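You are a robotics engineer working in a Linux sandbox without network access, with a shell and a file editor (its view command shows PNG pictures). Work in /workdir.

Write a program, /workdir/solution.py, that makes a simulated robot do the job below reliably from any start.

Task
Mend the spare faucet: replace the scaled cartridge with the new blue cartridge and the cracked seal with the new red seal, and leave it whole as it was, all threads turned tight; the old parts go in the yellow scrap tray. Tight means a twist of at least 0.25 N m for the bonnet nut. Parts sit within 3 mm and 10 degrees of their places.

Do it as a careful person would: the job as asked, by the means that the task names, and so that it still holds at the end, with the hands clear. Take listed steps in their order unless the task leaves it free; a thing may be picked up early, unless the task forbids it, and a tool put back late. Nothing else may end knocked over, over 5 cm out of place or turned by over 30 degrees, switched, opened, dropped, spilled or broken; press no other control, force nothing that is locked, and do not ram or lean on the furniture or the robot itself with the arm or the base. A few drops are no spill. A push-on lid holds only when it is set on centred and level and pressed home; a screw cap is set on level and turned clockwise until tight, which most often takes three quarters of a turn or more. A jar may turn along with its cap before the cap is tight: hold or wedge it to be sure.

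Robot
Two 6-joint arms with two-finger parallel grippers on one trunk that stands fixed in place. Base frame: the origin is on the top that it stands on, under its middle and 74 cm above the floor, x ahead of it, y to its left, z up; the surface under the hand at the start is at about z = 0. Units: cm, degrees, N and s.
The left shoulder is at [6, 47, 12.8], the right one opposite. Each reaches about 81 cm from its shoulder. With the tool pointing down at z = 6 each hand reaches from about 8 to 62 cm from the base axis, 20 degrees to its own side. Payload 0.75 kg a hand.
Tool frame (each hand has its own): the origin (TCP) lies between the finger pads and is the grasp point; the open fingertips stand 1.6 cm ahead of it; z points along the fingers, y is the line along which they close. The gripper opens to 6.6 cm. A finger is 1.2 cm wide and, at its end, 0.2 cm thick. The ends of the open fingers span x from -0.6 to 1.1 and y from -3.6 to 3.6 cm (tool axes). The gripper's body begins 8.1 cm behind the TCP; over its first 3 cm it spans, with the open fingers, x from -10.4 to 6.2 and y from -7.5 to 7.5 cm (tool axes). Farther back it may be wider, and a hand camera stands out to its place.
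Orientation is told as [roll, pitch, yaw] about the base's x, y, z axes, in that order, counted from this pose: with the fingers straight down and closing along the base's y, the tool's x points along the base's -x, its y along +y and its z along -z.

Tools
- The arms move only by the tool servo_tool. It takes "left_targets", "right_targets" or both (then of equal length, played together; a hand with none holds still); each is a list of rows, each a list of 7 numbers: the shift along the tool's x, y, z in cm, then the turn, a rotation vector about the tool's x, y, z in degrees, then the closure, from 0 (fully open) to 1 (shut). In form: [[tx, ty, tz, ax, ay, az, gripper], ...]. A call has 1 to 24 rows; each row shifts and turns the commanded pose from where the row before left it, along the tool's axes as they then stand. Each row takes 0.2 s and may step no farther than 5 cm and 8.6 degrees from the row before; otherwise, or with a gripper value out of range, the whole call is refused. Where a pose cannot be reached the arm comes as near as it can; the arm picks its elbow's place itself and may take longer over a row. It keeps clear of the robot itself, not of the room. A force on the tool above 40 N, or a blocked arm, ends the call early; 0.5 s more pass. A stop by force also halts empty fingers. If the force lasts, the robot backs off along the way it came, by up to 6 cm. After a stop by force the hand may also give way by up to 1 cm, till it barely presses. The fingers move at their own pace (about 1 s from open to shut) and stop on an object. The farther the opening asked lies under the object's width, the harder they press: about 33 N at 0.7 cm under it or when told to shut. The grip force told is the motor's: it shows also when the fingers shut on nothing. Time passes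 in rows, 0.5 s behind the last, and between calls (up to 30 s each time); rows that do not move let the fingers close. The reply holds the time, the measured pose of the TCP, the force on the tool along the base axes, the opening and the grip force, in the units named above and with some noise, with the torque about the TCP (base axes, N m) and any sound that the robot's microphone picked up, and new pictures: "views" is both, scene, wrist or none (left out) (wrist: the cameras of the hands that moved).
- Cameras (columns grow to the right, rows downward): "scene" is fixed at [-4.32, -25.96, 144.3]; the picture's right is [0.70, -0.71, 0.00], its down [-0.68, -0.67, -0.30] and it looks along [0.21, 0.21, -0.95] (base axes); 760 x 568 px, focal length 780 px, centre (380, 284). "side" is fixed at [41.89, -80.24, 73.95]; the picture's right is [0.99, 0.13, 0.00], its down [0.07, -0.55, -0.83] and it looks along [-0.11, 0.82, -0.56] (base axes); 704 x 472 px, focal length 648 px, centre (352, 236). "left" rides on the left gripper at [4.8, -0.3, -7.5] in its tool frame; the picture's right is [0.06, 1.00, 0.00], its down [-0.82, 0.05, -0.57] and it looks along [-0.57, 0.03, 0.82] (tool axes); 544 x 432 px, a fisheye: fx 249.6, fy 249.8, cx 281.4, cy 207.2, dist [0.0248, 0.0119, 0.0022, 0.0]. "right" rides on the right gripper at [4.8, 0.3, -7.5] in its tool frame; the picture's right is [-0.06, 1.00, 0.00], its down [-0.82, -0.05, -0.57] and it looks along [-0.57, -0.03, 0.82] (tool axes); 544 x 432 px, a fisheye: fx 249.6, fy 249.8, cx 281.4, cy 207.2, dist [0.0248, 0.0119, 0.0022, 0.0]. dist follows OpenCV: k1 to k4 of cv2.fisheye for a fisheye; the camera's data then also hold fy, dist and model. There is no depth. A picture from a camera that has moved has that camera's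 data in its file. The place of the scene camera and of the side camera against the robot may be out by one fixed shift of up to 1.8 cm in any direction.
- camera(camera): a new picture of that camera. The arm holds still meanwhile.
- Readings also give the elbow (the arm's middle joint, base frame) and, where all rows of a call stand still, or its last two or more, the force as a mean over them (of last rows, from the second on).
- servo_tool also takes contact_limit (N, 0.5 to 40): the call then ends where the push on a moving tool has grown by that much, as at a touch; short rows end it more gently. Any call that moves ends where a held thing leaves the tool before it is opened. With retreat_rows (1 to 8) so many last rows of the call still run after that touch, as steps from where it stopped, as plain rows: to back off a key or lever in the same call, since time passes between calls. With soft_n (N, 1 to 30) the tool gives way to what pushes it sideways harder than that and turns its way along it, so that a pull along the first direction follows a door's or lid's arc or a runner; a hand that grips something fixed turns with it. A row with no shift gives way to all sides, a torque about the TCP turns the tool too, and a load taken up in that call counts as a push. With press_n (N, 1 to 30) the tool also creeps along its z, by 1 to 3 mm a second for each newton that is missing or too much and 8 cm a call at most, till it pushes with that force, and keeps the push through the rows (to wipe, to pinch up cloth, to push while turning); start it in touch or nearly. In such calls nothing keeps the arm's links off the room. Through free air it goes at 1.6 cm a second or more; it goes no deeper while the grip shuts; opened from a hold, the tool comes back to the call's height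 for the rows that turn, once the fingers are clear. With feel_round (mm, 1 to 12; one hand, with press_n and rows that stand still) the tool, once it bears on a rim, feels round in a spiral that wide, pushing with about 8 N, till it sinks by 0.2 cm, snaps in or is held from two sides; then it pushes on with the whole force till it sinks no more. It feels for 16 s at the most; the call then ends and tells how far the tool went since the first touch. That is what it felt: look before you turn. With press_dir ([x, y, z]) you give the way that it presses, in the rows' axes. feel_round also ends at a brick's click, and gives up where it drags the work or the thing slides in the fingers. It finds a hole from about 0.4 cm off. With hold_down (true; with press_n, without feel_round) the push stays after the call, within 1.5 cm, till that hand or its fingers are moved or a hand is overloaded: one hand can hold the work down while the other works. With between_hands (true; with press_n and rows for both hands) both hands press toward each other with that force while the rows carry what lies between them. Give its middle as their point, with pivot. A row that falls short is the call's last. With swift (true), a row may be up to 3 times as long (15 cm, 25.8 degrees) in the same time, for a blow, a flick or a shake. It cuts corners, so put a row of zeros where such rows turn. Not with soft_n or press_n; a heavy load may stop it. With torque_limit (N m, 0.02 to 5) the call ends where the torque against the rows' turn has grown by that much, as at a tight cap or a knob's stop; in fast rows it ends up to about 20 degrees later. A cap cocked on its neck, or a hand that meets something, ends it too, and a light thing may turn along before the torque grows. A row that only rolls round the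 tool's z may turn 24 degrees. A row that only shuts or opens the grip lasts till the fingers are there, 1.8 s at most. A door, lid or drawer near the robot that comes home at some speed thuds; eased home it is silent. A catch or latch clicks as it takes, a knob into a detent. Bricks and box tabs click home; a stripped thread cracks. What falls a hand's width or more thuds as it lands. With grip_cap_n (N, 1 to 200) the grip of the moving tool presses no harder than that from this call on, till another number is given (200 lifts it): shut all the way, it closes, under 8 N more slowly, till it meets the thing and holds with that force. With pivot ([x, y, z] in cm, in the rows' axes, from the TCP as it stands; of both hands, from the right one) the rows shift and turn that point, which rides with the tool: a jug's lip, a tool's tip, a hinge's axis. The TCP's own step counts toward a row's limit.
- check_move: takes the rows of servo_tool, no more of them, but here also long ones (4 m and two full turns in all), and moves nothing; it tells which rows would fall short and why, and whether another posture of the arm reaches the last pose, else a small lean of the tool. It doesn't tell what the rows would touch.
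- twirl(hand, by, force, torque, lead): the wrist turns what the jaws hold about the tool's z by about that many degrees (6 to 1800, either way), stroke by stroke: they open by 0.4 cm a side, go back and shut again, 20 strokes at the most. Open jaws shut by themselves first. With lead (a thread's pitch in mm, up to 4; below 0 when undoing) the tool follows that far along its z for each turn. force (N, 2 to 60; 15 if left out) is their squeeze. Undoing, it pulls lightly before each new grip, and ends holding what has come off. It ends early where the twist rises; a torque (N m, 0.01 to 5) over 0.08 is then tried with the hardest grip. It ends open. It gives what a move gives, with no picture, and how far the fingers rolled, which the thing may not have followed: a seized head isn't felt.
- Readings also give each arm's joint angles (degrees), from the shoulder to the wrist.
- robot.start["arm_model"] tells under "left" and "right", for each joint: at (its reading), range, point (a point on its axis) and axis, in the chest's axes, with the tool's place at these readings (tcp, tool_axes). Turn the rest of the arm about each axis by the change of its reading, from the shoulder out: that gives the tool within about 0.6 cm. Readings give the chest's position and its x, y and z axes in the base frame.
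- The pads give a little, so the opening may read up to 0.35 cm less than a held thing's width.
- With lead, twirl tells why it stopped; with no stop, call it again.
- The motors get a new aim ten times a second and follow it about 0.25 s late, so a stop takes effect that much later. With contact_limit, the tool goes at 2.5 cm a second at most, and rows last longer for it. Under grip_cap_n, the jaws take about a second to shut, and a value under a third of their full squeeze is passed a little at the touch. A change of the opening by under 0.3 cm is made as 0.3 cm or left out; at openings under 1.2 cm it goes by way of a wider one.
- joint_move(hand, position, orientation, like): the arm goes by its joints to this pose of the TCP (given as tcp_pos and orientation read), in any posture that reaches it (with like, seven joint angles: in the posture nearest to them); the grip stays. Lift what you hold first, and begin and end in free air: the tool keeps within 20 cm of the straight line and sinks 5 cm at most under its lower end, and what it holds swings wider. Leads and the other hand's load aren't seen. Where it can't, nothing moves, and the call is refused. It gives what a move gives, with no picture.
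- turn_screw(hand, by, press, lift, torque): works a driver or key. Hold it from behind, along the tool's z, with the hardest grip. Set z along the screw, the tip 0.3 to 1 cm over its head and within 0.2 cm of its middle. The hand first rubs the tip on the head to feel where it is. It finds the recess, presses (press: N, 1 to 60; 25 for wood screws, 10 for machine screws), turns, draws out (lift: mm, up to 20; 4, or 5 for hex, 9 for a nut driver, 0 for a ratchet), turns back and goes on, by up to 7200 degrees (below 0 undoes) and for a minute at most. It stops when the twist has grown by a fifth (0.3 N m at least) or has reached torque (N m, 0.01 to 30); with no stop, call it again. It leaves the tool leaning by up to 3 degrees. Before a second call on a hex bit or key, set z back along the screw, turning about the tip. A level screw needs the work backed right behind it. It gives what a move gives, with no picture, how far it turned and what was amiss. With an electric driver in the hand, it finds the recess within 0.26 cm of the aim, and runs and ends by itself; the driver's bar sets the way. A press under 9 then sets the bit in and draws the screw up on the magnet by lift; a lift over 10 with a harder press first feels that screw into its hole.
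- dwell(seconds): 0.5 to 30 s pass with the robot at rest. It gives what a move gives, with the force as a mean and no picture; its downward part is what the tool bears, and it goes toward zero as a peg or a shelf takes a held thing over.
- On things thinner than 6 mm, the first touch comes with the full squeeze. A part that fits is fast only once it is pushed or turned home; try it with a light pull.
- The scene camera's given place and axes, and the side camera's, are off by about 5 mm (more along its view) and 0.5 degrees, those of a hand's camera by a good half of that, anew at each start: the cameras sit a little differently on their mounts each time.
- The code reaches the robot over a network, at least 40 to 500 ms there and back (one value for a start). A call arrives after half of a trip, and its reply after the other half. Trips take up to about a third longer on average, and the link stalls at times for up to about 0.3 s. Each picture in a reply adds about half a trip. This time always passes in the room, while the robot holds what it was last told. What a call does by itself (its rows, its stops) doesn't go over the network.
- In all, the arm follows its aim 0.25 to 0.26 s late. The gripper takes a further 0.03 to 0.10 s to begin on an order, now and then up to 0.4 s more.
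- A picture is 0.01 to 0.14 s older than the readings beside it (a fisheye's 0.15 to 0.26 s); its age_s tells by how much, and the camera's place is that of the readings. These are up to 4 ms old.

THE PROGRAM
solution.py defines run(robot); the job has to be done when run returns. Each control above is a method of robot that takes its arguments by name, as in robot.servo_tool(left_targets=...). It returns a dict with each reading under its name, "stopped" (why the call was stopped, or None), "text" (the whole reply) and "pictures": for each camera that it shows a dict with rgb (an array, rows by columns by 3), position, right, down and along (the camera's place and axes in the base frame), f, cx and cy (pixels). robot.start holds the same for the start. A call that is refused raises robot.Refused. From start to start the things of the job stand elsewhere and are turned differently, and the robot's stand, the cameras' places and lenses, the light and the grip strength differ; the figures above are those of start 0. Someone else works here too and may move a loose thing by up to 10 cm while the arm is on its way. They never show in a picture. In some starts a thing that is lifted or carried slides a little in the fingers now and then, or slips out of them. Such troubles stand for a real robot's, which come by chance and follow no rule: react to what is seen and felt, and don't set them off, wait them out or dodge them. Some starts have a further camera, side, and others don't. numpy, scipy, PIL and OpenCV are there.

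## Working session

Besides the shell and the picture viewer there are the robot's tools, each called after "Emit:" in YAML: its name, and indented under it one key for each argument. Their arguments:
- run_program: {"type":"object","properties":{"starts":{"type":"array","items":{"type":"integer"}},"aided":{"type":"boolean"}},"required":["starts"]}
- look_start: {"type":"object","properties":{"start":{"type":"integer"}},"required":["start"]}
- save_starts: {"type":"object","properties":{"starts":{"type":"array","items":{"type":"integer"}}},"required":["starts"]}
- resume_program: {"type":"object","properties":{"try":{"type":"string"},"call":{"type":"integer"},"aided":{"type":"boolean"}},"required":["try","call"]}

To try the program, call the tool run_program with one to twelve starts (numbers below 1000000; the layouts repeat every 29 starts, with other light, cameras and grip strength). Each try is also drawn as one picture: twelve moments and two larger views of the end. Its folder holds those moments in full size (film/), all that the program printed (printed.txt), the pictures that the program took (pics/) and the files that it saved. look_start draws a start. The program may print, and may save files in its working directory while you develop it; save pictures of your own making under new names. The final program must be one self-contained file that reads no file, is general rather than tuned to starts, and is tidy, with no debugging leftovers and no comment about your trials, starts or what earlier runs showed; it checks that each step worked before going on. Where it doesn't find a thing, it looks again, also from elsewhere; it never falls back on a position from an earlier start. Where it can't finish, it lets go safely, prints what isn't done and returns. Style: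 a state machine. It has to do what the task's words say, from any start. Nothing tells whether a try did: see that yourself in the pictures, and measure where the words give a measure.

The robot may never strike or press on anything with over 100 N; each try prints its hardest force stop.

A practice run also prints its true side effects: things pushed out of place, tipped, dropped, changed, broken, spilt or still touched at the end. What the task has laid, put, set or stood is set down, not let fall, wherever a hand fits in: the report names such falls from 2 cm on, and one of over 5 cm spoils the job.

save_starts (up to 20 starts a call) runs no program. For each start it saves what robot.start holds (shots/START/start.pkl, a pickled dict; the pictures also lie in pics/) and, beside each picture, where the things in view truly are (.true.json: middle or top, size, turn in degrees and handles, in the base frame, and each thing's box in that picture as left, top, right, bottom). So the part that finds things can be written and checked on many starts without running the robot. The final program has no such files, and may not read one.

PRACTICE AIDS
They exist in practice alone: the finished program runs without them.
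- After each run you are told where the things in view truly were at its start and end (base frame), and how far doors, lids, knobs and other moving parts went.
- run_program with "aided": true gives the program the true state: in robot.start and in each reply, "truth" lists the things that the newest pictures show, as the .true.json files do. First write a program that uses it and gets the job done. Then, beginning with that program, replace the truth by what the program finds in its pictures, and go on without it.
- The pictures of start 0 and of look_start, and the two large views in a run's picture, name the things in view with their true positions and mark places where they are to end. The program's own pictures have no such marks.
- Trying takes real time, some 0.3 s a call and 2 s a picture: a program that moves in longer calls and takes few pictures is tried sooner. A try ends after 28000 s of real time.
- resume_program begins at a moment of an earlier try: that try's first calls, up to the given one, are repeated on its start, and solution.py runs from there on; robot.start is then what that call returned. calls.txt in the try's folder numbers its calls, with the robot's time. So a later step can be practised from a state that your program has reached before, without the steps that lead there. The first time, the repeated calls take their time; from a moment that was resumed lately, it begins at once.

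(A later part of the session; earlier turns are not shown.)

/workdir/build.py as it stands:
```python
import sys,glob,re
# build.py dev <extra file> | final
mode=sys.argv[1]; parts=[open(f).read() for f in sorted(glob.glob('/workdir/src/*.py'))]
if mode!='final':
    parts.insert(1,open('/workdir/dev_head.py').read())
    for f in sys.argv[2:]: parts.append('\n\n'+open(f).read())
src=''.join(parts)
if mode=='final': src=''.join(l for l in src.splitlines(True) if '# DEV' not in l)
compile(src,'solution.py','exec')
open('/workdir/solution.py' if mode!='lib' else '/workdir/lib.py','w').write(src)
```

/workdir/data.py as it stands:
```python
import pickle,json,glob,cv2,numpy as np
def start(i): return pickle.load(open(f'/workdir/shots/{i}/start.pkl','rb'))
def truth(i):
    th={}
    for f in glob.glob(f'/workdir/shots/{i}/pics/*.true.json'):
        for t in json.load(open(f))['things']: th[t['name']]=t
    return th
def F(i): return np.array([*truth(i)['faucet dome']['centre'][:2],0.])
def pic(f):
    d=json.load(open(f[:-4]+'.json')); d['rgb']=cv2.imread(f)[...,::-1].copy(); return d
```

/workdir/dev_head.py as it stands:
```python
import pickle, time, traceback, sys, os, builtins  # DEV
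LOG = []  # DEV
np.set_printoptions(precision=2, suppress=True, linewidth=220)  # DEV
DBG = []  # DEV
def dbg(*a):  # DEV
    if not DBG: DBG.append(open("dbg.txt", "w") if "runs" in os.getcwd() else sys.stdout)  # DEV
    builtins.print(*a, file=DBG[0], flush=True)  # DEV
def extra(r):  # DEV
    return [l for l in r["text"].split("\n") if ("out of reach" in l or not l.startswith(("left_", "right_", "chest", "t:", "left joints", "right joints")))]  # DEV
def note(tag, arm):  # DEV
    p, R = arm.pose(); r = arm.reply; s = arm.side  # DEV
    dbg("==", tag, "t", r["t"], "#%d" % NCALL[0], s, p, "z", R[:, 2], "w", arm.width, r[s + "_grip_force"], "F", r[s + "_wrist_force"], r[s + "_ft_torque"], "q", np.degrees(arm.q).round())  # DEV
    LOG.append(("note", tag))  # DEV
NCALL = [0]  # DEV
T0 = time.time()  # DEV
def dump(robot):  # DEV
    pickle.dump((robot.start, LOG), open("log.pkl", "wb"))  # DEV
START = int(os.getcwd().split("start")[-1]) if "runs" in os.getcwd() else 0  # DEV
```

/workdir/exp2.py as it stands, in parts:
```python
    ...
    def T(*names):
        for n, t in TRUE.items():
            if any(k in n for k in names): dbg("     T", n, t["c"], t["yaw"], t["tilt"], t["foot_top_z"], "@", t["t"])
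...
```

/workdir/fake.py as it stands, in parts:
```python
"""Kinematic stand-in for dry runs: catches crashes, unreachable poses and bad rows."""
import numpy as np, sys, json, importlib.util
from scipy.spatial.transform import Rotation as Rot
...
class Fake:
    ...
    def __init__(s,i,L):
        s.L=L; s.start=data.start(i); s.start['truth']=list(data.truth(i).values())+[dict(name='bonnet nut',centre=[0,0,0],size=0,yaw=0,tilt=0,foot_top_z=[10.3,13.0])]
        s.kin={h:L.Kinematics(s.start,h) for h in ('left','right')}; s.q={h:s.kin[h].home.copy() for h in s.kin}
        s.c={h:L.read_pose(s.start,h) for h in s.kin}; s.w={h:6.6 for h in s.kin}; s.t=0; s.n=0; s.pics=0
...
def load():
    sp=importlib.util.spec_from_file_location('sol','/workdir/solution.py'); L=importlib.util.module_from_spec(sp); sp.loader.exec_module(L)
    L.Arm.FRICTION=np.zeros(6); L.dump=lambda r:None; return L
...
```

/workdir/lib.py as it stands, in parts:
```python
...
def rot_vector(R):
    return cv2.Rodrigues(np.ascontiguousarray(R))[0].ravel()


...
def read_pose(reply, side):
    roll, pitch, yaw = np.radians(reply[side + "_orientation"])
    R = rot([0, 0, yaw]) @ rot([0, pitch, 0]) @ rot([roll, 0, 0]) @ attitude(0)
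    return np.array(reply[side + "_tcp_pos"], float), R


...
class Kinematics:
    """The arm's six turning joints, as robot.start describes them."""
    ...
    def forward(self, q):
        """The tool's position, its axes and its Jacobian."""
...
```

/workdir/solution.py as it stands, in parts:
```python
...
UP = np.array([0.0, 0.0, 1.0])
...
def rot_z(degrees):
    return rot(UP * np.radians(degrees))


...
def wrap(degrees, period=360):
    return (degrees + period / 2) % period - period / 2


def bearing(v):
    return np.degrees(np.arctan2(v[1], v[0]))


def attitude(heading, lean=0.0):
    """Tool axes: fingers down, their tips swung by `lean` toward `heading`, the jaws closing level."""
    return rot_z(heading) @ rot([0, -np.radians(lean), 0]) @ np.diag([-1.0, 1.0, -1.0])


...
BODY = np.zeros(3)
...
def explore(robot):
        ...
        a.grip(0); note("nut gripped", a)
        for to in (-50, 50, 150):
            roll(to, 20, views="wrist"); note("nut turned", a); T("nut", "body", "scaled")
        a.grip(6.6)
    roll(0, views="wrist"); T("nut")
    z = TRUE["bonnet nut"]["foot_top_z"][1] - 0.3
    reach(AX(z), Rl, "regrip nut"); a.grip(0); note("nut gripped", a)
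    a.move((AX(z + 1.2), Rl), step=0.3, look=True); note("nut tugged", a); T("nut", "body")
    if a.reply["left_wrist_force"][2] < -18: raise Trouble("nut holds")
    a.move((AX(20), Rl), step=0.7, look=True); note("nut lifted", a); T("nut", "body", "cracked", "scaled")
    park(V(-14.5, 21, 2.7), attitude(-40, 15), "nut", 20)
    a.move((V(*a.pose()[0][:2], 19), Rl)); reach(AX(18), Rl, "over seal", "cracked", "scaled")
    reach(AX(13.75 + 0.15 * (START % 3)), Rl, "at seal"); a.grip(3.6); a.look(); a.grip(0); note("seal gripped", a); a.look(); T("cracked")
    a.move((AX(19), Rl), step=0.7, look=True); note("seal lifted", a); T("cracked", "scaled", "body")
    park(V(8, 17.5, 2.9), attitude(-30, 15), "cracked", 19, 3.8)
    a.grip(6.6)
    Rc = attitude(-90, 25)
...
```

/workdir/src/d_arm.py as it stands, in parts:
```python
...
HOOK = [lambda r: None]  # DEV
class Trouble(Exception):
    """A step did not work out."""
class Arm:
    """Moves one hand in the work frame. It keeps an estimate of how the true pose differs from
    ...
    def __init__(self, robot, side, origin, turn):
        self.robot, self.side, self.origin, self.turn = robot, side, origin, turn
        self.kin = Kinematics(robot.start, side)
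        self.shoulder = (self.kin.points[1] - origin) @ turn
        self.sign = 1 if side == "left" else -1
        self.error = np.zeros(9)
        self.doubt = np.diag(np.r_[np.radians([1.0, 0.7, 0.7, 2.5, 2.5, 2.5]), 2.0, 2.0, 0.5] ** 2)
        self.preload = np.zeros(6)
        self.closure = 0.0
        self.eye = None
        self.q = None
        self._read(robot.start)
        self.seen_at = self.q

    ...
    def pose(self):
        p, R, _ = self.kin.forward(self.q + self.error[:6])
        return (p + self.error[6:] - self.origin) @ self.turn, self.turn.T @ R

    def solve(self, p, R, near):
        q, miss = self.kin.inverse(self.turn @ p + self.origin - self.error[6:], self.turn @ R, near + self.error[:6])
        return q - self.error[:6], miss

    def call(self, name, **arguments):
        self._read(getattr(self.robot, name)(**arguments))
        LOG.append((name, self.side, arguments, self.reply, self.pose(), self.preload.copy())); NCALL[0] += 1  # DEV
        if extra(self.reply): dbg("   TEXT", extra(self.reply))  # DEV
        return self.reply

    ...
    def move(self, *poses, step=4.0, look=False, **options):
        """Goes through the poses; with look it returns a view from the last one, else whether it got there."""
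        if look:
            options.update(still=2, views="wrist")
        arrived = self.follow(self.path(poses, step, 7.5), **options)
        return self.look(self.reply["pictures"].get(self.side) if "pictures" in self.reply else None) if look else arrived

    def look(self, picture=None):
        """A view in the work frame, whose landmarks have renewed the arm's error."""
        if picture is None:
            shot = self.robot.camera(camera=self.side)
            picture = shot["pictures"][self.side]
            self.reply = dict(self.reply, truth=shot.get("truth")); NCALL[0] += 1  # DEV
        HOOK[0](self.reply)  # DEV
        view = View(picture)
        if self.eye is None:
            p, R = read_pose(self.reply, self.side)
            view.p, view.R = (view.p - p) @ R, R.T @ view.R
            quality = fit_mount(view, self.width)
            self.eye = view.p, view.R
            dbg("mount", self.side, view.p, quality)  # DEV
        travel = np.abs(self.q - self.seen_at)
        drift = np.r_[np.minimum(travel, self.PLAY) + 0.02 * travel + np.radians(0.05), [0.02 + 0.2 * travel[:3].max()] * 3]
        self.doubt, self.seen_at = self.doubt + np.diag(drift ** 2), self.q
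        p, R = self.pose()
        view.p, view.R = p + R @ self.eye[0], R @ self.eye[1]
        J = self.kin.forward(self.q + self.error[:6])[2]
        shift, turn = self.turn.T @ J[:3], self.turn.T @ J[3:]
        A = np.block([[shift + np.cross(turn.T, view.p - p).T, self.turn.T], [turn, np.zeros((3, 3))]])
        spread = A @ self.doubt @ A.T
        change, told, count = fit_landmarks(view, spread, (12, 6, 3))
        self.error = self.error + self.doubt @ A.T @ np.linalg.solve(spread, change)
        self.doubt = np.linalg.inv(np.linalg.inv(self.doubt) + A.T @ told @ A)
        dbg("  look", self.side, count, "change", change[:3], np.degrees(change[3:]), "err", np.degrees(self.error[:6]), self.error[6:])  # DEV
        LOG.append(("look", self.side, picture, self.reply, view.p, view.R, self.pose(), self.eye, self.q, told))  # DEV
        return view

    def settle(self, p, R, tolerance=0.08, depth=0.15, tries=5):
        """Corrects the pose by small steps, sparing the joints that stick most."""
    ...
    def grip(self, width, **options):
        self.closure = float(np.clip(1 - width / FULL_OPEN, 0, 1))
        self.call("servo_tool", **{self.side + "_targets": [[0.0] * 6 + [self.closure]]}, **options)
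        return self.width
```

```bash
cd /workdir && python3 build.py lib && python3 - <<'E'
import pickle,numpy as np,lib as L
np.set_printoptions(precision=3,suppress=True,linewidth=200)
st,LOG=pickle.load(open('runs/006_start20/log.pkl','rb'))
k=L.Kinematics(st,'left')
d=k.tcp-k.points[5]; print('tcp from roll axis in tool',(d-k.axes[5]*(d@k.axes[5]))@k.tool, k.axes[5]@k.tool)
rows=[]
for e in LOG:
    if e[0]=='servo_tool' and e[1]=='left':
        r=e[3]; q=np.radians(r['left_joint angles'])[L.Kinematics.JOINTS]; p,R,_=k.forward(q); p2,R2=L.read_pose(r,'left')
        rows.append([r['left_width'],np.degrees(q[5]),*((p2-p)@R),*np.degrees(L.rot_vector(R.T@R2))])
rows=np.array(rows)
for w0,w1 in((6.4,7),(5,5.3),(4,4.5),(2,3)):
    m=(rows[:,0]>w0)&(rows[:,0]<w1); print(w0,m.sum(),rows[m,2:].mean(0),rows[m,2:].std(0))
on=False
for e in LOG:
    if e[0]=='note' and e[1]=='at nut': on=True; n=0
    if on and e[0]=='servo_tool':
        r=e[3]; print(r['t'],r['left_tcp_pos'],r['left_joint angles'],r['left_width'],r['left_wrist_force']); n+=1
        if n>11: break
E
```

```text
tcp from roll axis in tool [-0.01   0.003  0.   ] [-0.001  0.    -1.   ]
6.4 54 [-0.001 -0.011 -0.003  0.007 -0.009  0.003] [0.026 0.025 0.028 0.039 0.054 0.049]
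5 5 [-0.024 -0.017 -0.007  0.008 -0.017  0.048] [0.029 0.028 0.031 0.04  0.04  0.053]
4 22 [-0.    -0.006 -0.007  0.007  0.     0.   ] [0.026 0.027 0.033 0.042 0.052 0.048]
2 4 [-0.002 -0.012  0.003 -0.024  0.007 -0.022] [0.028 0.015 0.018 0.034 0.03  0.033]
56.3 [29.74, -0.05, 12.41] [63.2, 37.4, 0.0, 53.7, 0.1, 89.6, -149.7] 6.59 [-1.4, 3.0, 0.5]
57.2 [29.52, -0.16, 12.43] [63.2, 37.4, 0.0, 53.7, 0.8, 89.5, -149.7] 6.59 [1.3, -1.7, 1.5]
58.0 [29.62, -0.15, 12.41] [63.2, 37.4, 0.0, 53.8, 0.6, 89.5, -149.7] 6.59 [0.5, -1.0, 1.3]
59.7 [29.69, -0.16, 12.4] [63.2, 37.4, 0.0, 53.8, 0.4, 89.3, -149.8] 4.29 [0.2, -1.6, 1.0]
61.5 [29.62, 0.17, 12.39] [63.1, 37.4, 0.0, 53.8, 0.3, 90.2, -51.0] 4.29 [0.5, -1.8, 7.1]
63.5 [29.34, -0.05, 12.35] [63.3, 37.4, 0.0, 53.9, 0.8, 89.9, 50.4] 4.28 [-1.3, 1.4, 5.0]
65.3 [29.5, -0.26, 12.39] [63.3, 37.4, 0.0, 53.8, 0.7, 89.3, 149.9] 4.29 [-1.8, 3.1, 0.0]
66.6 [29.66, -0.19, 12.39] [63.1, 37.4, 0.0, 53.8, 0.7, 89.3, 150.0] 6.59 [-0.9, 1.2, 1.4]
70.0 [29.76, -0.16, 12.35] [63.1, 37.5, 0.0, 53.8, 0.4, 89.2, -149.6] 6.59 [-1.9, 3.8, -0.5]
70.8 [29.62, -0.14, 12.53] [63.1, 37.0, 0.0, 54.3, 0.7, 88.9, -149.6] 6.59 [9.1, -19.0, 3.3]
72.5 [29.59, -0.11, 12.53] [63.1, 36.9, 0.0, 54.4, 0.8, 88.8, -149.6] 4.29 [10.1, -18.6, 1.3]
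74.3 [29.57, 0.01, 12.56] [63.0, 36.7, 0.0, 54.9, 0.9, 88.9, -50.4] 4.29 [6.0, -9.9, 0.3]
```

```bash
cd /workdir
python3 - <<'E'
s=open('/workdir/src/d_arm.py').read()
s=s.replace('''        self.error = self.error + self.doubt @ A.T @ np.linalg.solve(spread, change)
        self.doubt = np.linalg.inv(np.linalg.inv(self.doubt) + A.T @ told @ A)
''','''        if first or (view.p[2] > 17 and np.abs(change[:3]).max() < 0.6):
            self.error = self.error + self.doubt @ A.T @ np.linalg.solve(spread, change)
            self.doubt = np.linalg.inv(np.linalg.inv(self.doubt) + A.T @ told @ A)
''').replace('''        if self.eye is None:
            p, R = read''','''        self.looks += 1
        first = self.looks < 4
        if self.eye is None:
            p, R = read''').replace("        self.eye = None\n","        self.eye, self.looks = None, 0\n").replace("np.minimum(travel, self.PLAY) + 0.02 * travel + np.radians(0.05), [0.02 + 0.2 * travel[:3].max()] * 3]","0.6 * np.minimum(travel, self.PLAY) + np.radians(0.03), [0.01 + 0.05 * travel[:3].max()] * 3]")
open('/workdir/src/d_arm.py','w').write(s)
s=open('/workdir/dev_head.py').read()
s=s.replace('''"chest", "t:",''','''"chest", "t:", "stops so far",''')
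open('/workdir/dev_head.py','w').write(s)
E
cat > exp3.py <<'E'
TRUE = {}
V = lambda *v: np.array(v, float)

def run(robot):
    try:
        explore(robot)
    except Exception:
        dbg(traceback.format_exc()); print(traceback.format_exc()[-100:])
    dump(robot)

def explore(robot):
    F = np.array([*[t for t in robot.start["truth"] if t["name"] == "faucet dome"][0]["centre"][:2], 0.0])
    def hook(r):
        for t in r.get("truth") or []:
            if "centre" in t: TRUE[t["name"]] = dict(t, c=np.array(t["centre"]) - F, t=r["t"])
        b = TRUE["spare faucet body"]; yaw = wrap(b["yaw"] + 90)
        BODY[:] = *(b["c"] + rot_z(yaw) @ V(1.5, 0, 0))[:2], yaw
    HOOK[0] = hook
    def G(k): return [t for n, t in TRUE.items() if k in n][0]
    def T(*names):
        for n, t in TRUE.items():
            if any(k in n for k in names): dbg("     T", n, t["c"], t["yaw"], t["tilt"], t["foot_top_z"], "@", t["t"])
    def AX(z): return V(BODY[0], BODY[1], z)
    def AT(k, z): return V(*G(k)["c"][:2], z)
    arms = {s: Arm(robot, s, F, np.eye(3)) for s in ("left", "right")}
    a, b = arms["left"], arms["right"]
    a.look(robot.start["pictures"]["left"]); b.look(robot.start["pictures"]["right"])
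    def up(a, z, R=None): a.move((V(*a.pose()[0][:2], z), a.pose()[1] if R is None else R))
    def reach(a, p, R, tag, *names):
        a.move((p, R), look=True, step=3); a.settle(p, R, tries=3); note(tag, a); T(*names)
    def park(a, p, R, tag, over, width):
        a.move((V(*a.pose()[0][:2], over), a.pose()[1]), (V(p[0], p[1], over), R), (p + 2 * UP, R), look=True)
        a.move((p - 0.1 * UP, R), step=0.5, contact_limit=20); note(tag + " down", a)
        if a.pose()[0][2] > p[2] + 1: raise Trouble("not down")
        a.grip(width); a.preload[:] = 0
        a.move((p - 5 * R[:, 2], R), look=True); note(tag + " parked", a); T(tag)
    def fetch(a, k, z, R, width, over):
        a.closure = 1 - width / 6.6
        a.move((V(*a.pose()[0][:2], over), a.pose()[1]), (AT(k, over), R), (AT(k, z) - 5 * R[:, 2], R), look=True)
        reach(a, AT(k, z), R, "at " + k, k); a.grip(0); note(k + " gripped", a)
        a.move((AT(k, z + 3), R), step=1); a.move((AT(k, over), R), look=True); note(k + " lifted", a); T(k)
    def bring(a, k, foot, R, off=V(0, 0, 0)):
        for n in range(3):
            miss = AX(foot) + off - AT(k, G(k)["foot_top_z"][0])
            if n and np.abs(miss[:2]).max() < 0.07: break
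            p = a.pose()[0] + miss
            if n == 0: a.move((V(p[0], p[1], a.pose()[0][2]), R), (p + 0.7 * UP, R), look=True)
            else: a.settle(p, R, 0.05, 0.2, tries=3); a.look()
            note(k + " aligned", a); T(k)
    def press(a, k, n, rows=5, **o):
        d = [float(v) for v in -UP @ a.pose()[1]]
        a.call("servo_tool", **{a.side + "_targets": [[0] * 6 + [a.closure]] * rows}, press_n=n, press_dir=d, views="wrist", **o); a.preload[:] = 0
        a.look(a.reply["pictures"][a.side]); note("%s pressed %d" % (k, n), a); T(k, "body")
    def lower(a, k, foot, R):
        p = a.pose()[0] + UP * (foot - G(k)["foot_top_z"][0])
        a.move((p, R), step=0.4, contact_limit=14); a.look(); note(k + " lowered", a); T(k, "body")
        if G(k)["foot_top_z"][0] > foot + 0.7: press(a, k, 12, feel_round=4)
    def roll(to, before=None, after=None, **options):
        d = np.degrees(a.q[5]) - to; n = int(np.ceil(abs(d) / 23.9)); rows = []
        if before is not None: a.closure = before; rows.append([0] * 6 + [a.closure])
        rows += [[0, 0, 0, 0, 0, float(d / n), a.closure]] * n
        if after is not None: rows.append([0] * 6 + [a.closure]); a.closure = after
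        a.call("servo_tool", left_targets=rows + [[0] * 6 + [a.closure]], **options)
        if "views" in options: a.look(a.reply["pictures"]["left"])
    R0 = attitude(0, 20)
    reach(a, AX(16.1) - 4 * R0[:, 2], R0, "over lever"); a.closure = 0.3
    reach(a, AX(16.1), R0, "at lever")
    a.grip(0)
    a.move((AX(19.1), R0), step=0.7, look=True); note("lever pulled", a); T("lever", "body")
    park(a, V(-0.5, 12.7, 2.8), R0, "lever", 19, 3.8); a.closure = 0
    head = bearing(-a.shoulder); Rl = attitude(head, 15); Rv = attitude(head); Rp = attitude(-30, 15)
    up(a, 19.5, Rl); reach(a, AX(18.5), Rl, "over dome")
    reach(a, AX(13.4), Rl, "at dome"); a.grip(0); note("dome gripped", a)
    a.move((AX(20.0), Rl), step=0.7, look=True); note("dome lifted", a); T("dome", "body")
    park(a, V(-2, 33, 3.6), Rp, "dome", 20, 6.6)
    up(a, 19.5, Rl); reach(a, AX(18.5), Rl, "over nut", "nut", "body")
    a.move((AX(15), attitude(head, 5))); reach(a, AX(12.6), Rv, "at nut")
    OPEN = 1 - 5.6 / 6.6; last = 0
    for k in range(11):
        roll(-165, views="wrist"); note("rolled back", a); T("nut")
        foot, top = G("nut")["foot_top_z"]
        if k > 5 and foot <= last: break
        last = foot
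        if k % 3 == 0: a.settle(AX(top - 0.4), attitude(bearing(-a.pose()[1][:, 0])), 0.1, 0.3, tries=2)
        roll(165, 1.0, OPEN); note("nut turned", a)
    roll(0); z = G("nut")["foot_top_z"][1] - 0.3
    reach(a, AX(z), Rl, "regrip nut"); a.grip(0); note("nut gripped", a)
    a.move((AX(z + 0.8), Rl), step=0.2, look=True); note("nut tugged", a); T("nut", "body")
    if G("nut")["foot_top_z"][0] < foot + 0.25: raise Trouble("nut holds")
    a.move((AX(19.5), Rl), step=0.7, look=True); note("nut lifted", a); T("nut", "body", "cracked", "scaled")
    park(a, V(-7.5, 18.5, 3.3), attitude(-60, 15), "nut", 19.5, 5.6)
    up(a, 19, Rl); a.closure = 1 - 3.8 / 6.6; reach(a, AX(18), Rl, "over seal", "cracked", "scaled")
    reach(a, AX(13.75 + 0.12 * (START % 3)), Rl, "at seal"); a.look(); a.grip(0, grip_cap_n=10); note("seal gripped", a); a.look(); T("cracked")
    a.move((AX(19), Rl), step=0.7, look=True); note("seal lifted", a); T("cracked", "scaled", "body")
    if G("cracked")["c"][2] > 15: park(a, V(8, 17.5, 3.0 if G("scaled")["c"][2] < 13 else 6.8), Rp, "cracked", 19, 3.8)
    a.grip(3.5, grip_cap_n=200)
    Rc = attitude(-90, 25)
    if G("scaled")["c"][2] > 10:
        up(a, 19, Rc); reach(a, AX(18.5), Rc, "over cartridge")
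        reach(a, AX(15.5), Rc, "at cartridge"); a.grip(0); note("cartridge gripped", a); a.look()
        a.move((AX(16.7), Rc), step=0.3, look=True); note("cartridge tugged", a); T("scaled", "body")
        a.move((AX(20), Rc), step=0.7, look=True); note("cartridge lifted", a); T("scaled", "body")
        park(a, V(8, 23, 1.3 + 7.05), attitude(-60, 25), "scaled", 20, 3.0)
    up(a, 19)
    for p, R in ((AX(16), Rc), (AX(14), R0)):
        a.move((p, R), look=True); note("view", a)
    a.move((V(-6, 26, 24), Rl))
    # new cartridge
    Rc = attitude(90, 30)
    b.move((V(-2, -16, 22), attitude(70, 20)), look=True)
    fetch(b, "blue cart", G("blue cart")["foot_top_z"][0] + 7.05, attitude(G("blue cart")["yaw"] + 180, 30), 4, 20.5)
    b.move((V(0, -9, 20.5), Rc), look=True); T("blue cart")
    bring(b, "blue cart", 11.7, Rc, V(0.1, 0, 0) * (START % 3))
    lower(b, "blue cart", 8.45, Rc); press(b, "blue cart", 8); press(b, "blue cart", 20)
    b.grip(4); b.move((b.pose()[0] - 4 * Rc[:, 2], Rc), look=True); T("blue cart", "body")
    Rs = attitude(70, 28)
    b.move((V(-4, -20, 19), Rs)); b.grip(4.4, grip_cap_n=10)
    fetch(b, "red seal", 1.9 + 1.25, Rs, 4.4, 18.5)
    bring(b, "red seal", 16.3, Rs)
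    lower(b, "red seal", 12.3, Rs); press(b, "red seal", 8)
    b.grip(3.6); b.move((b.pose()[0] + 5.5 * UP, Rs), look=True, step=1); T("red seal")
    b.grip(2.3, grip_cap_n=200); reach(b, AX(14.8), Rs, "over red seal"); press(b, "red seal", 20)
    b.move((AX(19), Rs), step=1, look=True); T("red seal", "blue cart")
    b.move((V(-6, -26, 24), Rs))
    # nut
    fetch(a, "nut", 3.3, attitude(-60, 15), 5.6, 19.5)
    bring(a, "nut", 16.3, Rl); lower(a, "nut", 11.3, Rl); press(a, "nut", 5)
    a.grip(5.6); z = G("nut")["foot_top_z"][1] - 0.5
    reach(a, AX(z), Rv, "at nut", "nut")
    tight = 0
    for k in range(12):
        roll(165, views="wrist"); note("rolled back", a); T("nut", "body")
        foot, top = G("nut")["foot_top_z"]
        if k % 3 == 0: a.settle(AX(top - 0.6), attitude(bearing(-a.pose()[1][:, 0])), 0.1, 0.3, tries=2)
        a.grip(0)
        roll(-165, torque_limit=0.3, **(dict(press_n=4) if k < 2 and START % 2 else {})); note("nut turned", a)
        if a.reply["stopped"] and foot < 10.7:
            a.look(); T("nut", "body")
            for j in range(6):
                if a.q[5] < -2.8: break
                a.call("servo_tool", left_targets=[[0, 0, 0, 0, 0, 3.0, 1.0]] * 2 + [[0] * 6 + [1.0]] * 2); a.look(); note("more", a); T("nut", "body")
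                if abs(a.reply["left_ft_torque"][2]) > 0.55: break
            tight = 1
        a.grip(5.6)
        if tight: break
    roll(0); a.move((AX(15), attitude(head, 5)), (AX(19), Rl), look=True); T("nut", "body", "red seal", "blue cart")
    fetch(a, "dome", 3.5, Rp, 6.6, 20.2)
    bring(a, "dome", 16.3, Rl); lower(a, "dome", 9.9, Rl); press(a, "dome", 8); press(a, "dome", 16); press(a, "dome", 26)
    a.grip(6.6); a.move((AX(19), Rl), look=True, step=1); T("dome")
    Rk = rot_z(G("lever")["yaw"] + 90)
    hub = AT("lever", 0) + Rk @ V(3.15, 0, 2.5); Rg = Rk @ attitude(0, 31 if START % 2 else 9); a.closure = 1 - 4.0 / 6.6
    a.move((hub + 16 * UP, Rg), (hub - 5 * Rg[:, 2], Rg), look=True); reach(a, hub, Rg, "at lever", "lever"); a.grip(0); note("lever gripped", a)
    a.move((hub + 16 * UP, Rg), (V(0, 6, 19), R0), look=True); T("lever")
    if G("lever")["tilt"] < 6:
        bring(a, "lever", 16.3, R0, V(-3.2, 0, 0)); lower(a, "lever", 14.6, R0); press(a, "lever", 8); press(a, "lever", 16); press(a, "lever", 26)
        a.grip(6.6); a.move((AX(21), R0), look=True, step=1)
    T("body", "cart", "seal", "nut", "dome", "lever")
E
python3 build.py dev exp3.py && python3 - <<'E'
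import re
s=open('/workdir/solution.py').read()
s=s.replace('raise Trouble("nut holds")','pass').replace('if G("cracked")["c"][2] > 15:','if 1:').replace('if G("lever")["tilt"] < 6','if 1')
open('/workdir/pics/sol_fake.py','w').write(s)
f=open('/workdir/fake.py').read()
f=f.replace("'/workdir/solution.py'","os.environ.get('SOL','/workdir/solution.py')").replace("import numpy as np, sys,","import numpy as np, os, sys,")
f=f.replace("foot_top_z=[10.3,13.0])]","foot_top_z=[10.3,13.0])]+[dict(name=n,centre=list(data.F(i)+[0,0,12.3]),yaw=0,tilt=0,foot_top_z=[8.5,16]) for n in ('cracked seal','scaled cartridge')]")
open('/workdir/fake.py','w').write(f)
E
SOL=pics/sol_fake.py python3 fake.py 5 6 2>&1| grep -v "^  [ls ]\|^==" | cut -c1-200 | head -30
```

```text
mount left [ 4.99 -0.34 -7.66] 0.9267962677359907
mount right [ 4.94  0.2  -7.6 ] 0.8190520445531126
Traceback (most recent call last):
  File "/workdir/pics/sol_fake.py", line 490, in run
  File "/workdir/pics/sol_fake.py", line 597, in explore
  File "/workdir/pics/sol_fake.py", line 531, in bring
  File "/workdir/pics/sol_fake.py", line 423, in move
  File "/workdir/pics/sol_fake.py", line 388, in path
sol.Trouble: the right hand does not reach [-7.2  7.8 32. ]

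each %s" % (self.side, np.round(p, 1)))
sol.Trouble: the right hand does not reach [-7.2  7.8 32. ]

@@ 5 t 158.4 calls 77 pics 45
mount left [ 4.6  -0.31 -7.31] 0.8975049383561541
mount right [ 4.82  0.44 -7.48] 0.8939273485534192
Traceback (most recent call last):
  File "/workdir/pics/sol_fake.py", line 490, in run
  File "/workdir/pics/sol_fake.py", line 597, in explore
  File "/workdir/pics/sol_fake.py", line 531, in bring
  File "/workdir/pics/sol_fake.py", line 423, in move
  File "/workdir/pics/sol_fake.py", line 388, in path
sol.Trouble: the right hand does not reach [ 7.7  5.6 32. ]

each %s" % (self.side, np.round(p, 1)))
sol.Trouble: the right hand does not reach [ 7.7  5.6 32. ]

@@ 6 t 158.39999999999998 calls 77 pics 45
```

```bash
cd /workdir && sed -i 's/attitude(0, 31 if START % 2 else 9)/attitude(0, 31)/' exp3.py && python3 build.py dev exp3.py && python3 - <<'E'
s=open('/workdir/solution.py').read()
s=s.replace('raise Trouble("nut holds")','pass').replace('if G("cracked")["c"][2] > 15:','if 1:').replace('if G("lever")["tilt"] < 6','if 1')
s=s.replace('miss = AX(foot) + off - AT(k, G(k)["foot_top_z"][0])','miss = AX(17.5) - a.pose()[0]').replace('UP * (foot - G(k)["foot_top_z"][0])','UP * -2')
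open('/workdir/pics/sol_fake.py','w').write(s)
E
SOL=pics/sol_fake.py python3 fake.py 5 6 25 7 20 2>&1| grep -v "^  [ls ]\|^==\|mount" | cut -c1-200 | head -30
```

```text
@@ 5 t 357.4000000000007 calls 188 pics 98
@@ 6 t 357.6000000000007 calls 188 pics 98
@@ 25 t 356.8000000000007 calls 188 pics 98
@@ 7 t 357.2000000000007 calls 188 pics 98
@@ 20 t 359.6000000000007 calls 188 pics 98
```

Emit:
run_program:
  starts: [5,6,25,7,20,3]
  aided: true

```text
start 5: the program ran to its end; ended at 15 s after 12 calls; force stops 0; side effects: fc lever is still touched; picture: runs/007_start5/film.png
truly, at the start (base frame, cm): new blue cartridge middle [41.7, -16.8, 4.7], turned -55.0 degrees; new red seal middle [30.5, -24.0, 1.9], turned 90.0 degrees; faucet dome middle [34.5, 0.0, 12.0], turned -90.0 degrees; spare faucet lever middle [31.3, 0.0, 15.8], turned -90.0 degrees; yellow scrap tray inside top [42.5, 20.5, 1.3], turned 90.0 degrees; spare faucet body middle [33.0, 0.0, 6.1], turned -90.0 degrees; faucet parts board middle [36.5, 0.0, 1.2], turned -90.0 degrees; yellow scrap tray middle [42.5, 20.5, 2.2], turned -90.0 degrees; faucet leaflet middle [63.0, 2.4, 13.3], turned -89.0 degrees; dental floss pack middle [40.5, 42.0, 1.2], turned -98.0 degrees
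truly, at the end (base frame, cm): new blue cartridge middle [41.7, -16.8, 4.7], turned -55.0 degrees; new red seal middle [30.5, -24.0, 1.9], turned 90.0 degrees; faucet dome middle [34.5, 0.0, 12.0], turned -90.0 degrees; spare faucet lever middle [31.3, 0.1, 16.3], turned -90.0 degrees; yellow scrap tray inside top [42.5, 20.5, 1.3], turned 90.0 degrees; spare faucet body middle [33.0, 0.0, 6.1], turned -90.0 degrees; faucet parts board middle [36.5, 0.0, 1.2], turned -90.0 degrees; yellow scrap tray middle [42.5, 20.5, 2.2], turned -90.0 degrees; faucet leaflet middle [63.0, 2.4, 13.3], turned -89.0 degrees; dental floss pack middle [40.5, 42.0, 1.2], turned -98.0 degrees
not down")
                                  ^^^^^^^^^^^^^^^^^^^^^^^^^
<run_path>.Trouble: not down

start 6: the program ran to its end; ended at 483 s after 280 calls; force stops 19, the hardest at 70 N; side effects: none; picture: runs/007_start6/film.png
truly, at the start (base frame, cm): new blue cartridge middle [21.8, -4.6, 4.7], turned -80.0 degrees; new red seal middle [25.5, -14.0, 1.9], turned 90.0 degrees; faucet dome middle [29.5, 10.0, 12.0], turned -90.0 degrees; spare faucet lever middle [26.3, 10.0, 15.8], turned -90.0 degrees; scaled cartridge middle [29.7, 10.0, 12.2], turned -90.0 degrees; yellow scrap tray inside top [37.5, 30.5, 1.3], turned 90.0 degrees; blue t-shirt middle [28.3, -50.6, 3.2], its own corners (two of the hem, then the upper outer ends) [[20.4, -51.0, 0.1], [27.6, -50.2, 0.1], [33.2, -60.4, 0.1], [22.8, -42.9, 0.1]], the middle of its top edge [36.7, -52.9, 0.5], 21% lying open; yellow scrap tray middle [37.5, 30.5, 2.2], turned -90.0 degrees; dental floss pack middle [35.5, 52.0, 1.2], turned -98.0 degrees; spare faucet body middle [28.0, 10.0, 6.1], turned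 -90.0 degrees; faucet parts board middle [31.5, 10.0, 1.2], turned -90.0 degrees; faucet leaflet middle [58.5, 9.7, 13.3], turned -92.0 degrees
truly, at the end (base frame, cm): new blue cartridge middle [47.8, 18.8, 1.5], turned -169.0 degrees; new red seal middle [37.1, 14.7, 4.1], turned -163.0 degrees; bonnet nut middle [30.8, 27.3, 2.3], turned 80.0 degrees; faucet dome middle [47.1, 14.4, 2.6], turned -6.0 degrees; spare faucet lever middle [24.8, 5.9, 5.1], turned 147.0 degrees; scaled cartridge middle [37.8, 33.0, 5.1], turned -57.0 degrees; cracked seal middle [37.7, 32.8, 5.3], turned -58.0 degrees; yellow scrap tray inside top [38.0, 30.5, 1.3], turned 92.0 degrees; spare faucet body middle [29.2, 10.4, 6.1], turned -89.0 degrees; faucet parts board middle [31.5, 10.0, 1.2], turned -90.0 degrees; yellow scrap tray middle [38.0, 30.5, 2.2], turned -88.0 degrees; faucet leaflet middle [58.5, 9.7, 13.3], turned -92.0 degrees; blue t-shirt middle [28.3, -50.6, 3.2], its own corners (two of the hem, then the upper outer ends) [[20.4, -51.0, 0.1], [27.6, -50.2, 0.1], [33.2, -60.4, 0.1], [22.8, -42.9, 0.1]], the middle of its top edge [36.7, -52.9, 0.5], 21% lying open

start 25: the program ran to its end; ended at 430 s after 231 calls; force stops 4, the hardest at 46 N; side effects: none; picture: runs/007_start25/film.png
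truly, at the start (base frame, cm): new blue cartridge middle [39.2, -17.6, 4.7], turned -70.0 degrees; new red seal middle [30.5, -19.0, 1.9], turned 90.0 degrees; faucet dome middle [34.5, 5.0, 12.0], turned -90.0 degrees; spare faucet lever middle [31.3, 5.0, 15.8], turned -90.0 degrees; yellow scrap tray inside top [42.5, 25.5, 1.3], turned 90.0 degrees; spare faucet body middle [33.0, 5.0, 6.1], turned -90.0 degrees; yellow scrap tray middle [42.5, 25.5, 2.2], turned -90.0 degrees; faucet parts board middle [36.5, 5.0, 1.2], turned -90.0 degrees; dental floss pack middle [40.5, 47.0, 1.2], turned -98.0 degrees; faucet leaflet middle [63.7, 8.6, 13.3], turned -88.0 degrees
truly, at the end (base frame, cm): new blue cartridge middle [36.6, 3.6, 12.3], turned -102.0 degrees; new red seal middle [36.4, 3.6, 12.5], turned 61.0 degrees; bonnet nut middle [36.5, 3.6, 12.0], turned 45.0 degrees; faucet dome middle [36.5, 3.7, 12.2], turned -76.0 degrees; spare faucet lever middle [16.7, 11.3, 1.1], turned 68.0 degrees; scaled cartridge middle [43.1, 22.5, 5.1], turned -63.0 degrees; cracked seal middle [42.9, 22.4, 5.3], turned -63.0 degrees; yellow scrap tray inside top [42.6, 25.4, 1.3], turned 90.0 degrees; spare faucet body middle [35.0, 3.9, 6.1], turned -100.0 degrees; faucet parts board middle [36.6, 4.9, 1.2], turned -90.0 degrees; faucet leaflet middle [63.7, 8.6, 13.3], turned -88.0 degrees; yellow scrap tray middle [42.6, 25.4, 2.2], turned -90.0 degrees; blue t-shirt middle [33.3, -55.6, 3.2], its own corners (two of the hem, then the upper outer ends) [[25.4, -56.0, 0.1], [32.6, -55.2, 0.1], [38.3, -65.4, 0.1], [27.8, -47.9, 0.1]], the middle of its top edge [41.7, -57.8, 0.5], 21% lying open

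start 7: the program ran to its end; ended at 364 s after 197 calls; force stops 4, the hardest at 56 N; side effects: none; picture: runs/007_start7/film.png
truly, at the start (base frame, cm): new blue cartridge middle [29.4, -8.2, 4.7], turned -144.0 degrees; new red seal middle [30.5, -19.0, 1.9], turned 90.0 degrees; faucet dome middle [34.5, 5.0, 12.0], turned -90.0 degrees; spare faucet lever middle [31.3, 5.0, 15.8], turned -90.0 degrees; yellow scrap tray inside top [42.5, 25.5, 1.3], turned 90.0 degrees; spare faucet body middle [33.0, 5.0, 6.1], turned -90.0 degrees; yellow scrap tray middle [42.5, 25.5, 2.2], turned -90.0 degrees; faucet parts board middle [36.5, 5.0, 1.2], turned -90.0 degrees; faucet leaflet middle [62.4, 6.3, 13.3], turned -92.0 degrees; dental floss pack middle [40.5, 47.0, 1.2], turned -98.0 degrees
truly, at the end (base frame, cm): new blue cartridge middle [34.5, 5.5, 12.2], turned -91.0 degrees; new red seal middle [34.3, 5.5, 12.5], turned 101.0 degrees; bonnet nut middle [34.4, 5.5, 11.6], turned -46.0 degrees; faucet dome middle [35.3, 37.8, 2.1], turned -63.0 degrees; spare faucet lever middle [30.9, 17.3, 1.7], turned -90.0 degrees; scaled cartridge middle [43.0, 22.6, 5.1], turned -63.0 degrees; cracked seal middle [42.8, 22.5, 5.3], turned -61.0 degrees; yellow scrap tray inside top [42.5, 25.5, 1.3], turned 90.0 degrees; dental floss pack middle [40.5, 47.0, 1.2], turned -98.0 degrees; yellow scrap tray middle [42.5, 25.5, 2.2], turned -90.0 degrees; spare faucet body middle [32.9, 5.4, 6.1], turned -88.0 degrees; faucet parts board middle [36.5, 5.0, 1.2], turned -90.0 degrees; blue t-shirt middle [33.3, -55.6, 3.2], its own corners (two of the hem, then the upper outer ends) [[25.4, -56.0, 0.1], [32.6, -55.2, 0.1], [38.3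, -65.4, 0.1], [27.8, -47.9, 0.1]], the middle of its top edge [41.7, -57.8, 0.5], 21% lying open; faucet leaflet middle [62.4, 6.3, 13.3], turned -92.0 degrees
s" % (self.side, np.round(p, 1)))
<run_path>.Trouble: the left hand does not reach [-0.9  1.3 37.2]

start 20: the program ran to its end; ended at 173 s after 87 calls; force stops 0; side effects: none; picture: runs/007_start20/film.png
truly, at the start (base frame, cm): new blue cartridge middle [27.9, -12.2, 4.7], turned -26.0 degrees; new red seal middle [25.5, -24.0, 1.9], turned 90.0 degrees; faucet dome middle [29.5, 0.0, 12.0], turned -90.0 degrees; spare faucet lever middle [26.3, 0.0, 15.8], turned -90.0 degrees; yellow scrap tray inside top [37.5, 20.5, 1.3], turned 90.0 degrees; spare faucet body middle [28.0, 0.0, 6.1], turned -90.0 degrees; faucet parts board middle [31.5, 0.0, 1.2], turned -90.0 degrees; yellow scrap tray middle [37.5, 20.5, 2.2], turned -90.0 degrees; faucet leaflet middle [59.2, 3.9, 13.3], turned -89.0 degrees; dental floss pack middle [35.5, 42.0, 1.2], turned -98.0 degrees
truly, at the end (base frame, cm): new blue cartridge middle [22.7, -10.8, 2.5], turned -121.0 degrees; new red seal middle [25.5, -24.0, 1.9], turned 90.0 degrees; bonnet nut middle [22.4, 18.2, 2.3], turned 68.0 degrees; faucet dome middle [27.6, 33.0, 2.1], turned -53.0 degrees; spare faucet lever middle [26.0, 12.4, 1.7], turned -88.0 degrees; scaled cartridge middle [37.9, 17.8, 5.1], turned -56.0 degrees; cracked seal middle [37.8, 17.7, 5.3], turned -56.0 degrees; yellow scrap tray inside top [37.5, 20.5, 1.3], turned 90.0 degrees; spare faucet body middle [28.0, -0.1, 6.1], turned -90.0 degrees; faucet parts board middle [31.5, 0.0, 1.2], turned -90.0 degrees; yellow scrap tray middle [37.5, 20.5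, 2.2], turned -90.0 degrees; dental floss pack middle [35.5, 42.0, 1.2], turned -98.0 degrees; faucet leaflet middle [59.2, 3.9, 13.3], turned -89.0 degrees
" % (self.side, np.round(p, 1)))
<run_path>.Trouble: the right hand does not reach [ 6.9  1.7 32.9]

start 3: the program ran to its end; ended at 449 s after 234 calls; force stops 1, the hardest at 47 N; side effects: none; picture: runs/007_start3/film.png
truly, at the start (base frame, cm): new blue cartridge middle [39.5, -7.1, 4.7], turned -151.0 degrees; new red seal middle [30.5, -19.0, 1.9], turned 90.0 degrees; faucet dome middle [34.5, 5.0, 12.0], turned -90.0 degrees; spare faucet lever middle [31.3, 5.0, 15.8], turned -90.0 degrees; yellow scrap tray inside top [42.5, 25.5, 1.3], turned 90.0 degrees; spare faucet body middle [33.0, 5.0, 6.1], turned -90.0 degrees; yellow scrap tray middle [42.5, 25.5, 2.2], turned -90.0 degrees; faucet parts board middle [36.5, 5.0, 1.2], turned -90.0 degrees; dental floss pack middle [40.5, 47.0, 1.2], turned -98.0 degrees; faucet leaflet middle [63.5, 3.2, 13.3], turned -88.0 degrees
truly, at the end (base frame, cm): new blue cartridge middle [34.3, 5.9, 12.2], turned -88.0 degrees; new red seal middle [34.2, 5.9, 12.5], turned 86.0 degrees; faucet dome middle [34.2, 5.9, 12.0], turned -91.0 degrees; spare faucet lever middle [31.1, 5.8, 15.8], turned -88.0 degrees; scaled cartridge middle [42.7, 22.7, 5.1], turned -63.0 degrees; cracked seal middle [42.6, 22.6, 5.3], turned -63.0 degrees; yellow scrap tray inside top [42.5, 25.5, 1.3], turned 90.0 degrees; spare faucet body middle [32.7, 5.9, 6.1], turned -89.0 degrees; faucet parts board middle [36.5, 5.0, 1.2], turned -90.0 degrees; yellow scrap tray middle [42.5, 25.5, 2.2], turned -90.0 degrees; faucet leaflet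 middle [63.5, 3.2, 13.3], turned -88.0 degrees; blue t-shirt middle [33.3, -55.6, 3.2], its own corners (two of the hem, then the upper outer ends) [[25.4, -56.0, 0.1], [32.6, -55.2, 0.1], [38.3, -65.4, 0.1], [27.8, -47.9, 0.1]], the middle of its top edge [41.7, -57.8, 0.5], 21% lying open
```

```bash
cd /workdir; cat > show.sh <<'E'
#!/bin/bash
# show.sh run from to
awk -v a="$2" -v b="$3" 'index($0,a){on=1} on{print} on&&b!=""&&index($0,b){n++; if(n>0) exit}' runs/$1/dbg.txt | grep -a -v "^  look\|^  settle" | sed "s/ left / /; s/ right / R /; s/ z \[[^]]*\]//; s/ q \[.*//; s/spare faucet //; s/(the readings.*//; s/; the commanded pose.*//; s/  */ /g; s/ @ .*//" | cut -c1-${W:-170} | awk '/^ T /{printf " |%s", substr($0,3); next} {printf "\n%s",$0}'
E
chmod +x show.sh; ./show.sh 007_start3 "== at nut" "== view" | grep -v "nut turned"
```

```text
== at nut t 61.8 #35 [-0.02 0.12 12.71] w 6.59 0.2 F [-0.1, -0.8, -4.9] [-0.23, -0.01, -0.02]
== rolled back t 64.2 #36 [-0.02 0.14 13.19] w 6.59 0.0 F [1.9, -1.2, -5.1] [-0.19, -0.05, 0.02] | bonnet nut [ 0. 0. 11.6] -90.0 0 [10.3, 13.0]
== rolled back t 75.2 #40 [ 0.16 0.11 12.87] w 5.58 0.1 F [-4.4, 5.7, -4.1] [-0.16, -0.09, -0.01] | bonnet nut [ 0. 0. 11.8] -132.0 0 [10.4, 13.1]
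== rolled back t 84.0 #42 [ 0.13 0.16 12.95] w 5.58 0.0 F [0.2, -0.2, -2.2] [0.01, 0.12, 0.03] | bonnet nut [ 0. 0. 11.9] -164.0 0 [10.5, 13.3]
== rolled back t 92.7 #44 [ 0.18 0.16 13.13] w 5.62 0.1 F [1.3, -1.4, 0.6] [0.05, 0.12, 0.05] | bonnet nut [ 0. 0. 12.] 163.0 0 [10.7, 13.4]
== rolled back t 103.4 #48 [ 0.09 -0.04 13.24] w 5.62 0.0 F [-0.2, -1.0, 0.8] [0.13, -0.01, 0.04] | bonnet nut [ 0. 0. 12.2] 133.0 0 [10.8, 13.5]
== rolled back t 112.1 #50 [ 0.14 -0.06 13.32] w 5.62 0.1 F [4.5, -7.0, 3.7] [0.25, 0.03, 0.02] | bonnet nut [ 0.1 0. 12.3] 102.0 0 [10.9, 13.6]
== rolled back t 120.8 #52 [ 0.09 -0.12 13.41] w 5.62 0.0 F [5.1, -6.4, 3.3] [0.25, 0.03, 0.03] | bonnet nut [ 0.1 0. 12.3] 71.0 0 [10.9, 13.6]
== regrip nut t 128.5 #57 [ 0.3 -0.2 13.39] w 5.62 0.1 F [8.1, -9.8, 0.5] [0.12, 0.2, 0.02]
== nut gripped t 130.2 #58 [ 0.02 -0.36 13.42] w 4.36 29.5 F [2.9, -5.2, 0.2] [0.05, -0.1, 0.0]
== nut tugged t 132.3 #59 [ 0.22 0.02 14.16] w 4.36 29.6 F [-6.2, 8.3, -2.3] [-0.23, -0.07, 0.08] | body [-1.4 -0.1 6.1] -90.0 0 [0.9, 11.3] | bonnet nut [ 0.3 0.4 13. ] 70.0 0 [11.6, 14.3]
== nut lifted t 135.3 #60 [ 0.17 -0.01 19.6 ] w 4.36 30.0 F [-0.1, 0.1, -4.8] [-0.23, -0.06, -0.05] | body [-1.4 -0.1 6.1] -90.0 0 [0.9, 11.3] | bonnet nut [ 0.2 0.3 18.4] 71.0 1 [17.0, 19.8] | scaled cartridge [ 0.2 -0.1 12.3] -89.0 0 [8.5, 16.0] | cracked seal [ 0.1 -0.1 12.5] -90.0 0 [12.3, 12.7]
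== nut down t 141.0 #62 [-7.46 18.56 3.37] w 4.32 28.8 F [-4.5, 3.9, 16.9] [0.31, 0.1, 0.09]
== nut parked t 144.8 #64 [-8.36 19.6 7.49] w 5.62 0.1 F [2.0, -1.7, -6.2] [-0.2, -0.1, 0.02] | bonnet nut [-7.5 19.1 2.3] 65.0 0 [0.9, 3.6]
== over seal t 152.6 #69 [ 0.09 -0.28 17.77] w 3.82 0.1 F [7.2, -10.0, 3.3] [0.23, 0.04, -0.01] | scaled cartridge [ 0.2 -0.1 12.3] -89.0 0 [8.5, 16.0] | cracked seal [ 0.1 -0.1 12.5] -90.0 0 [12.3, 12.7]
== at seal t 156.5 #72 [ 0.09 -0.11 13.71] w 3.82 0.2 F [-6.6, 8.1, -2.5] [-0.08, -0.19, -0.03]
== seal gripped t 158.7 #74 [-0.07 -0.16 13.63] w 2.95 8.2 F [-1.4, 1.0, 1.0] [0.21, 0.02, -0.01] | cracked seal [ 0.1 0. 12.5] -90.0 0 [12.3, 12.8]
== seal lifted t 162.1 #76 [ 0.35 0.07 18.85] w 2.95 8.3 F [0.8, -2.4, -5.4] [-0.25, -0.06, -0.02] | body [-1.4 -0.1 6.1] -90.0 0 [0.9, 11.3] | scaled cartridge [ 0.7 0.2 17.4] -89.0 2 [13.6, 21.2] | cracked seal [ 0.6 0.2 17.7] -89.0 0 [17.5, 17.9]
== cracked down t 167.3 #78 [ 8.03 17.56 6.72] w 2.95 8.5 F [0.5, -0.7, 3.4] [0.0, 0.24, 0.09]
== cracked parked t 170.7 #80 [ 6.81 18.18 11.04] w 3.85 0.0 F [1.6, -0.7, -6.1] [-0.02, -0.21, 0.01] | cracked seal [ 8.1 17.6 5.3] -63.0 0 [5.1, 5.5]
== view t 176.7 #83 [-0.01 -0.15 16.08] w 3.53 0.0 F [-7.5, 7.7, -2.8] [-0.05, -0.25, 0.09]
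```

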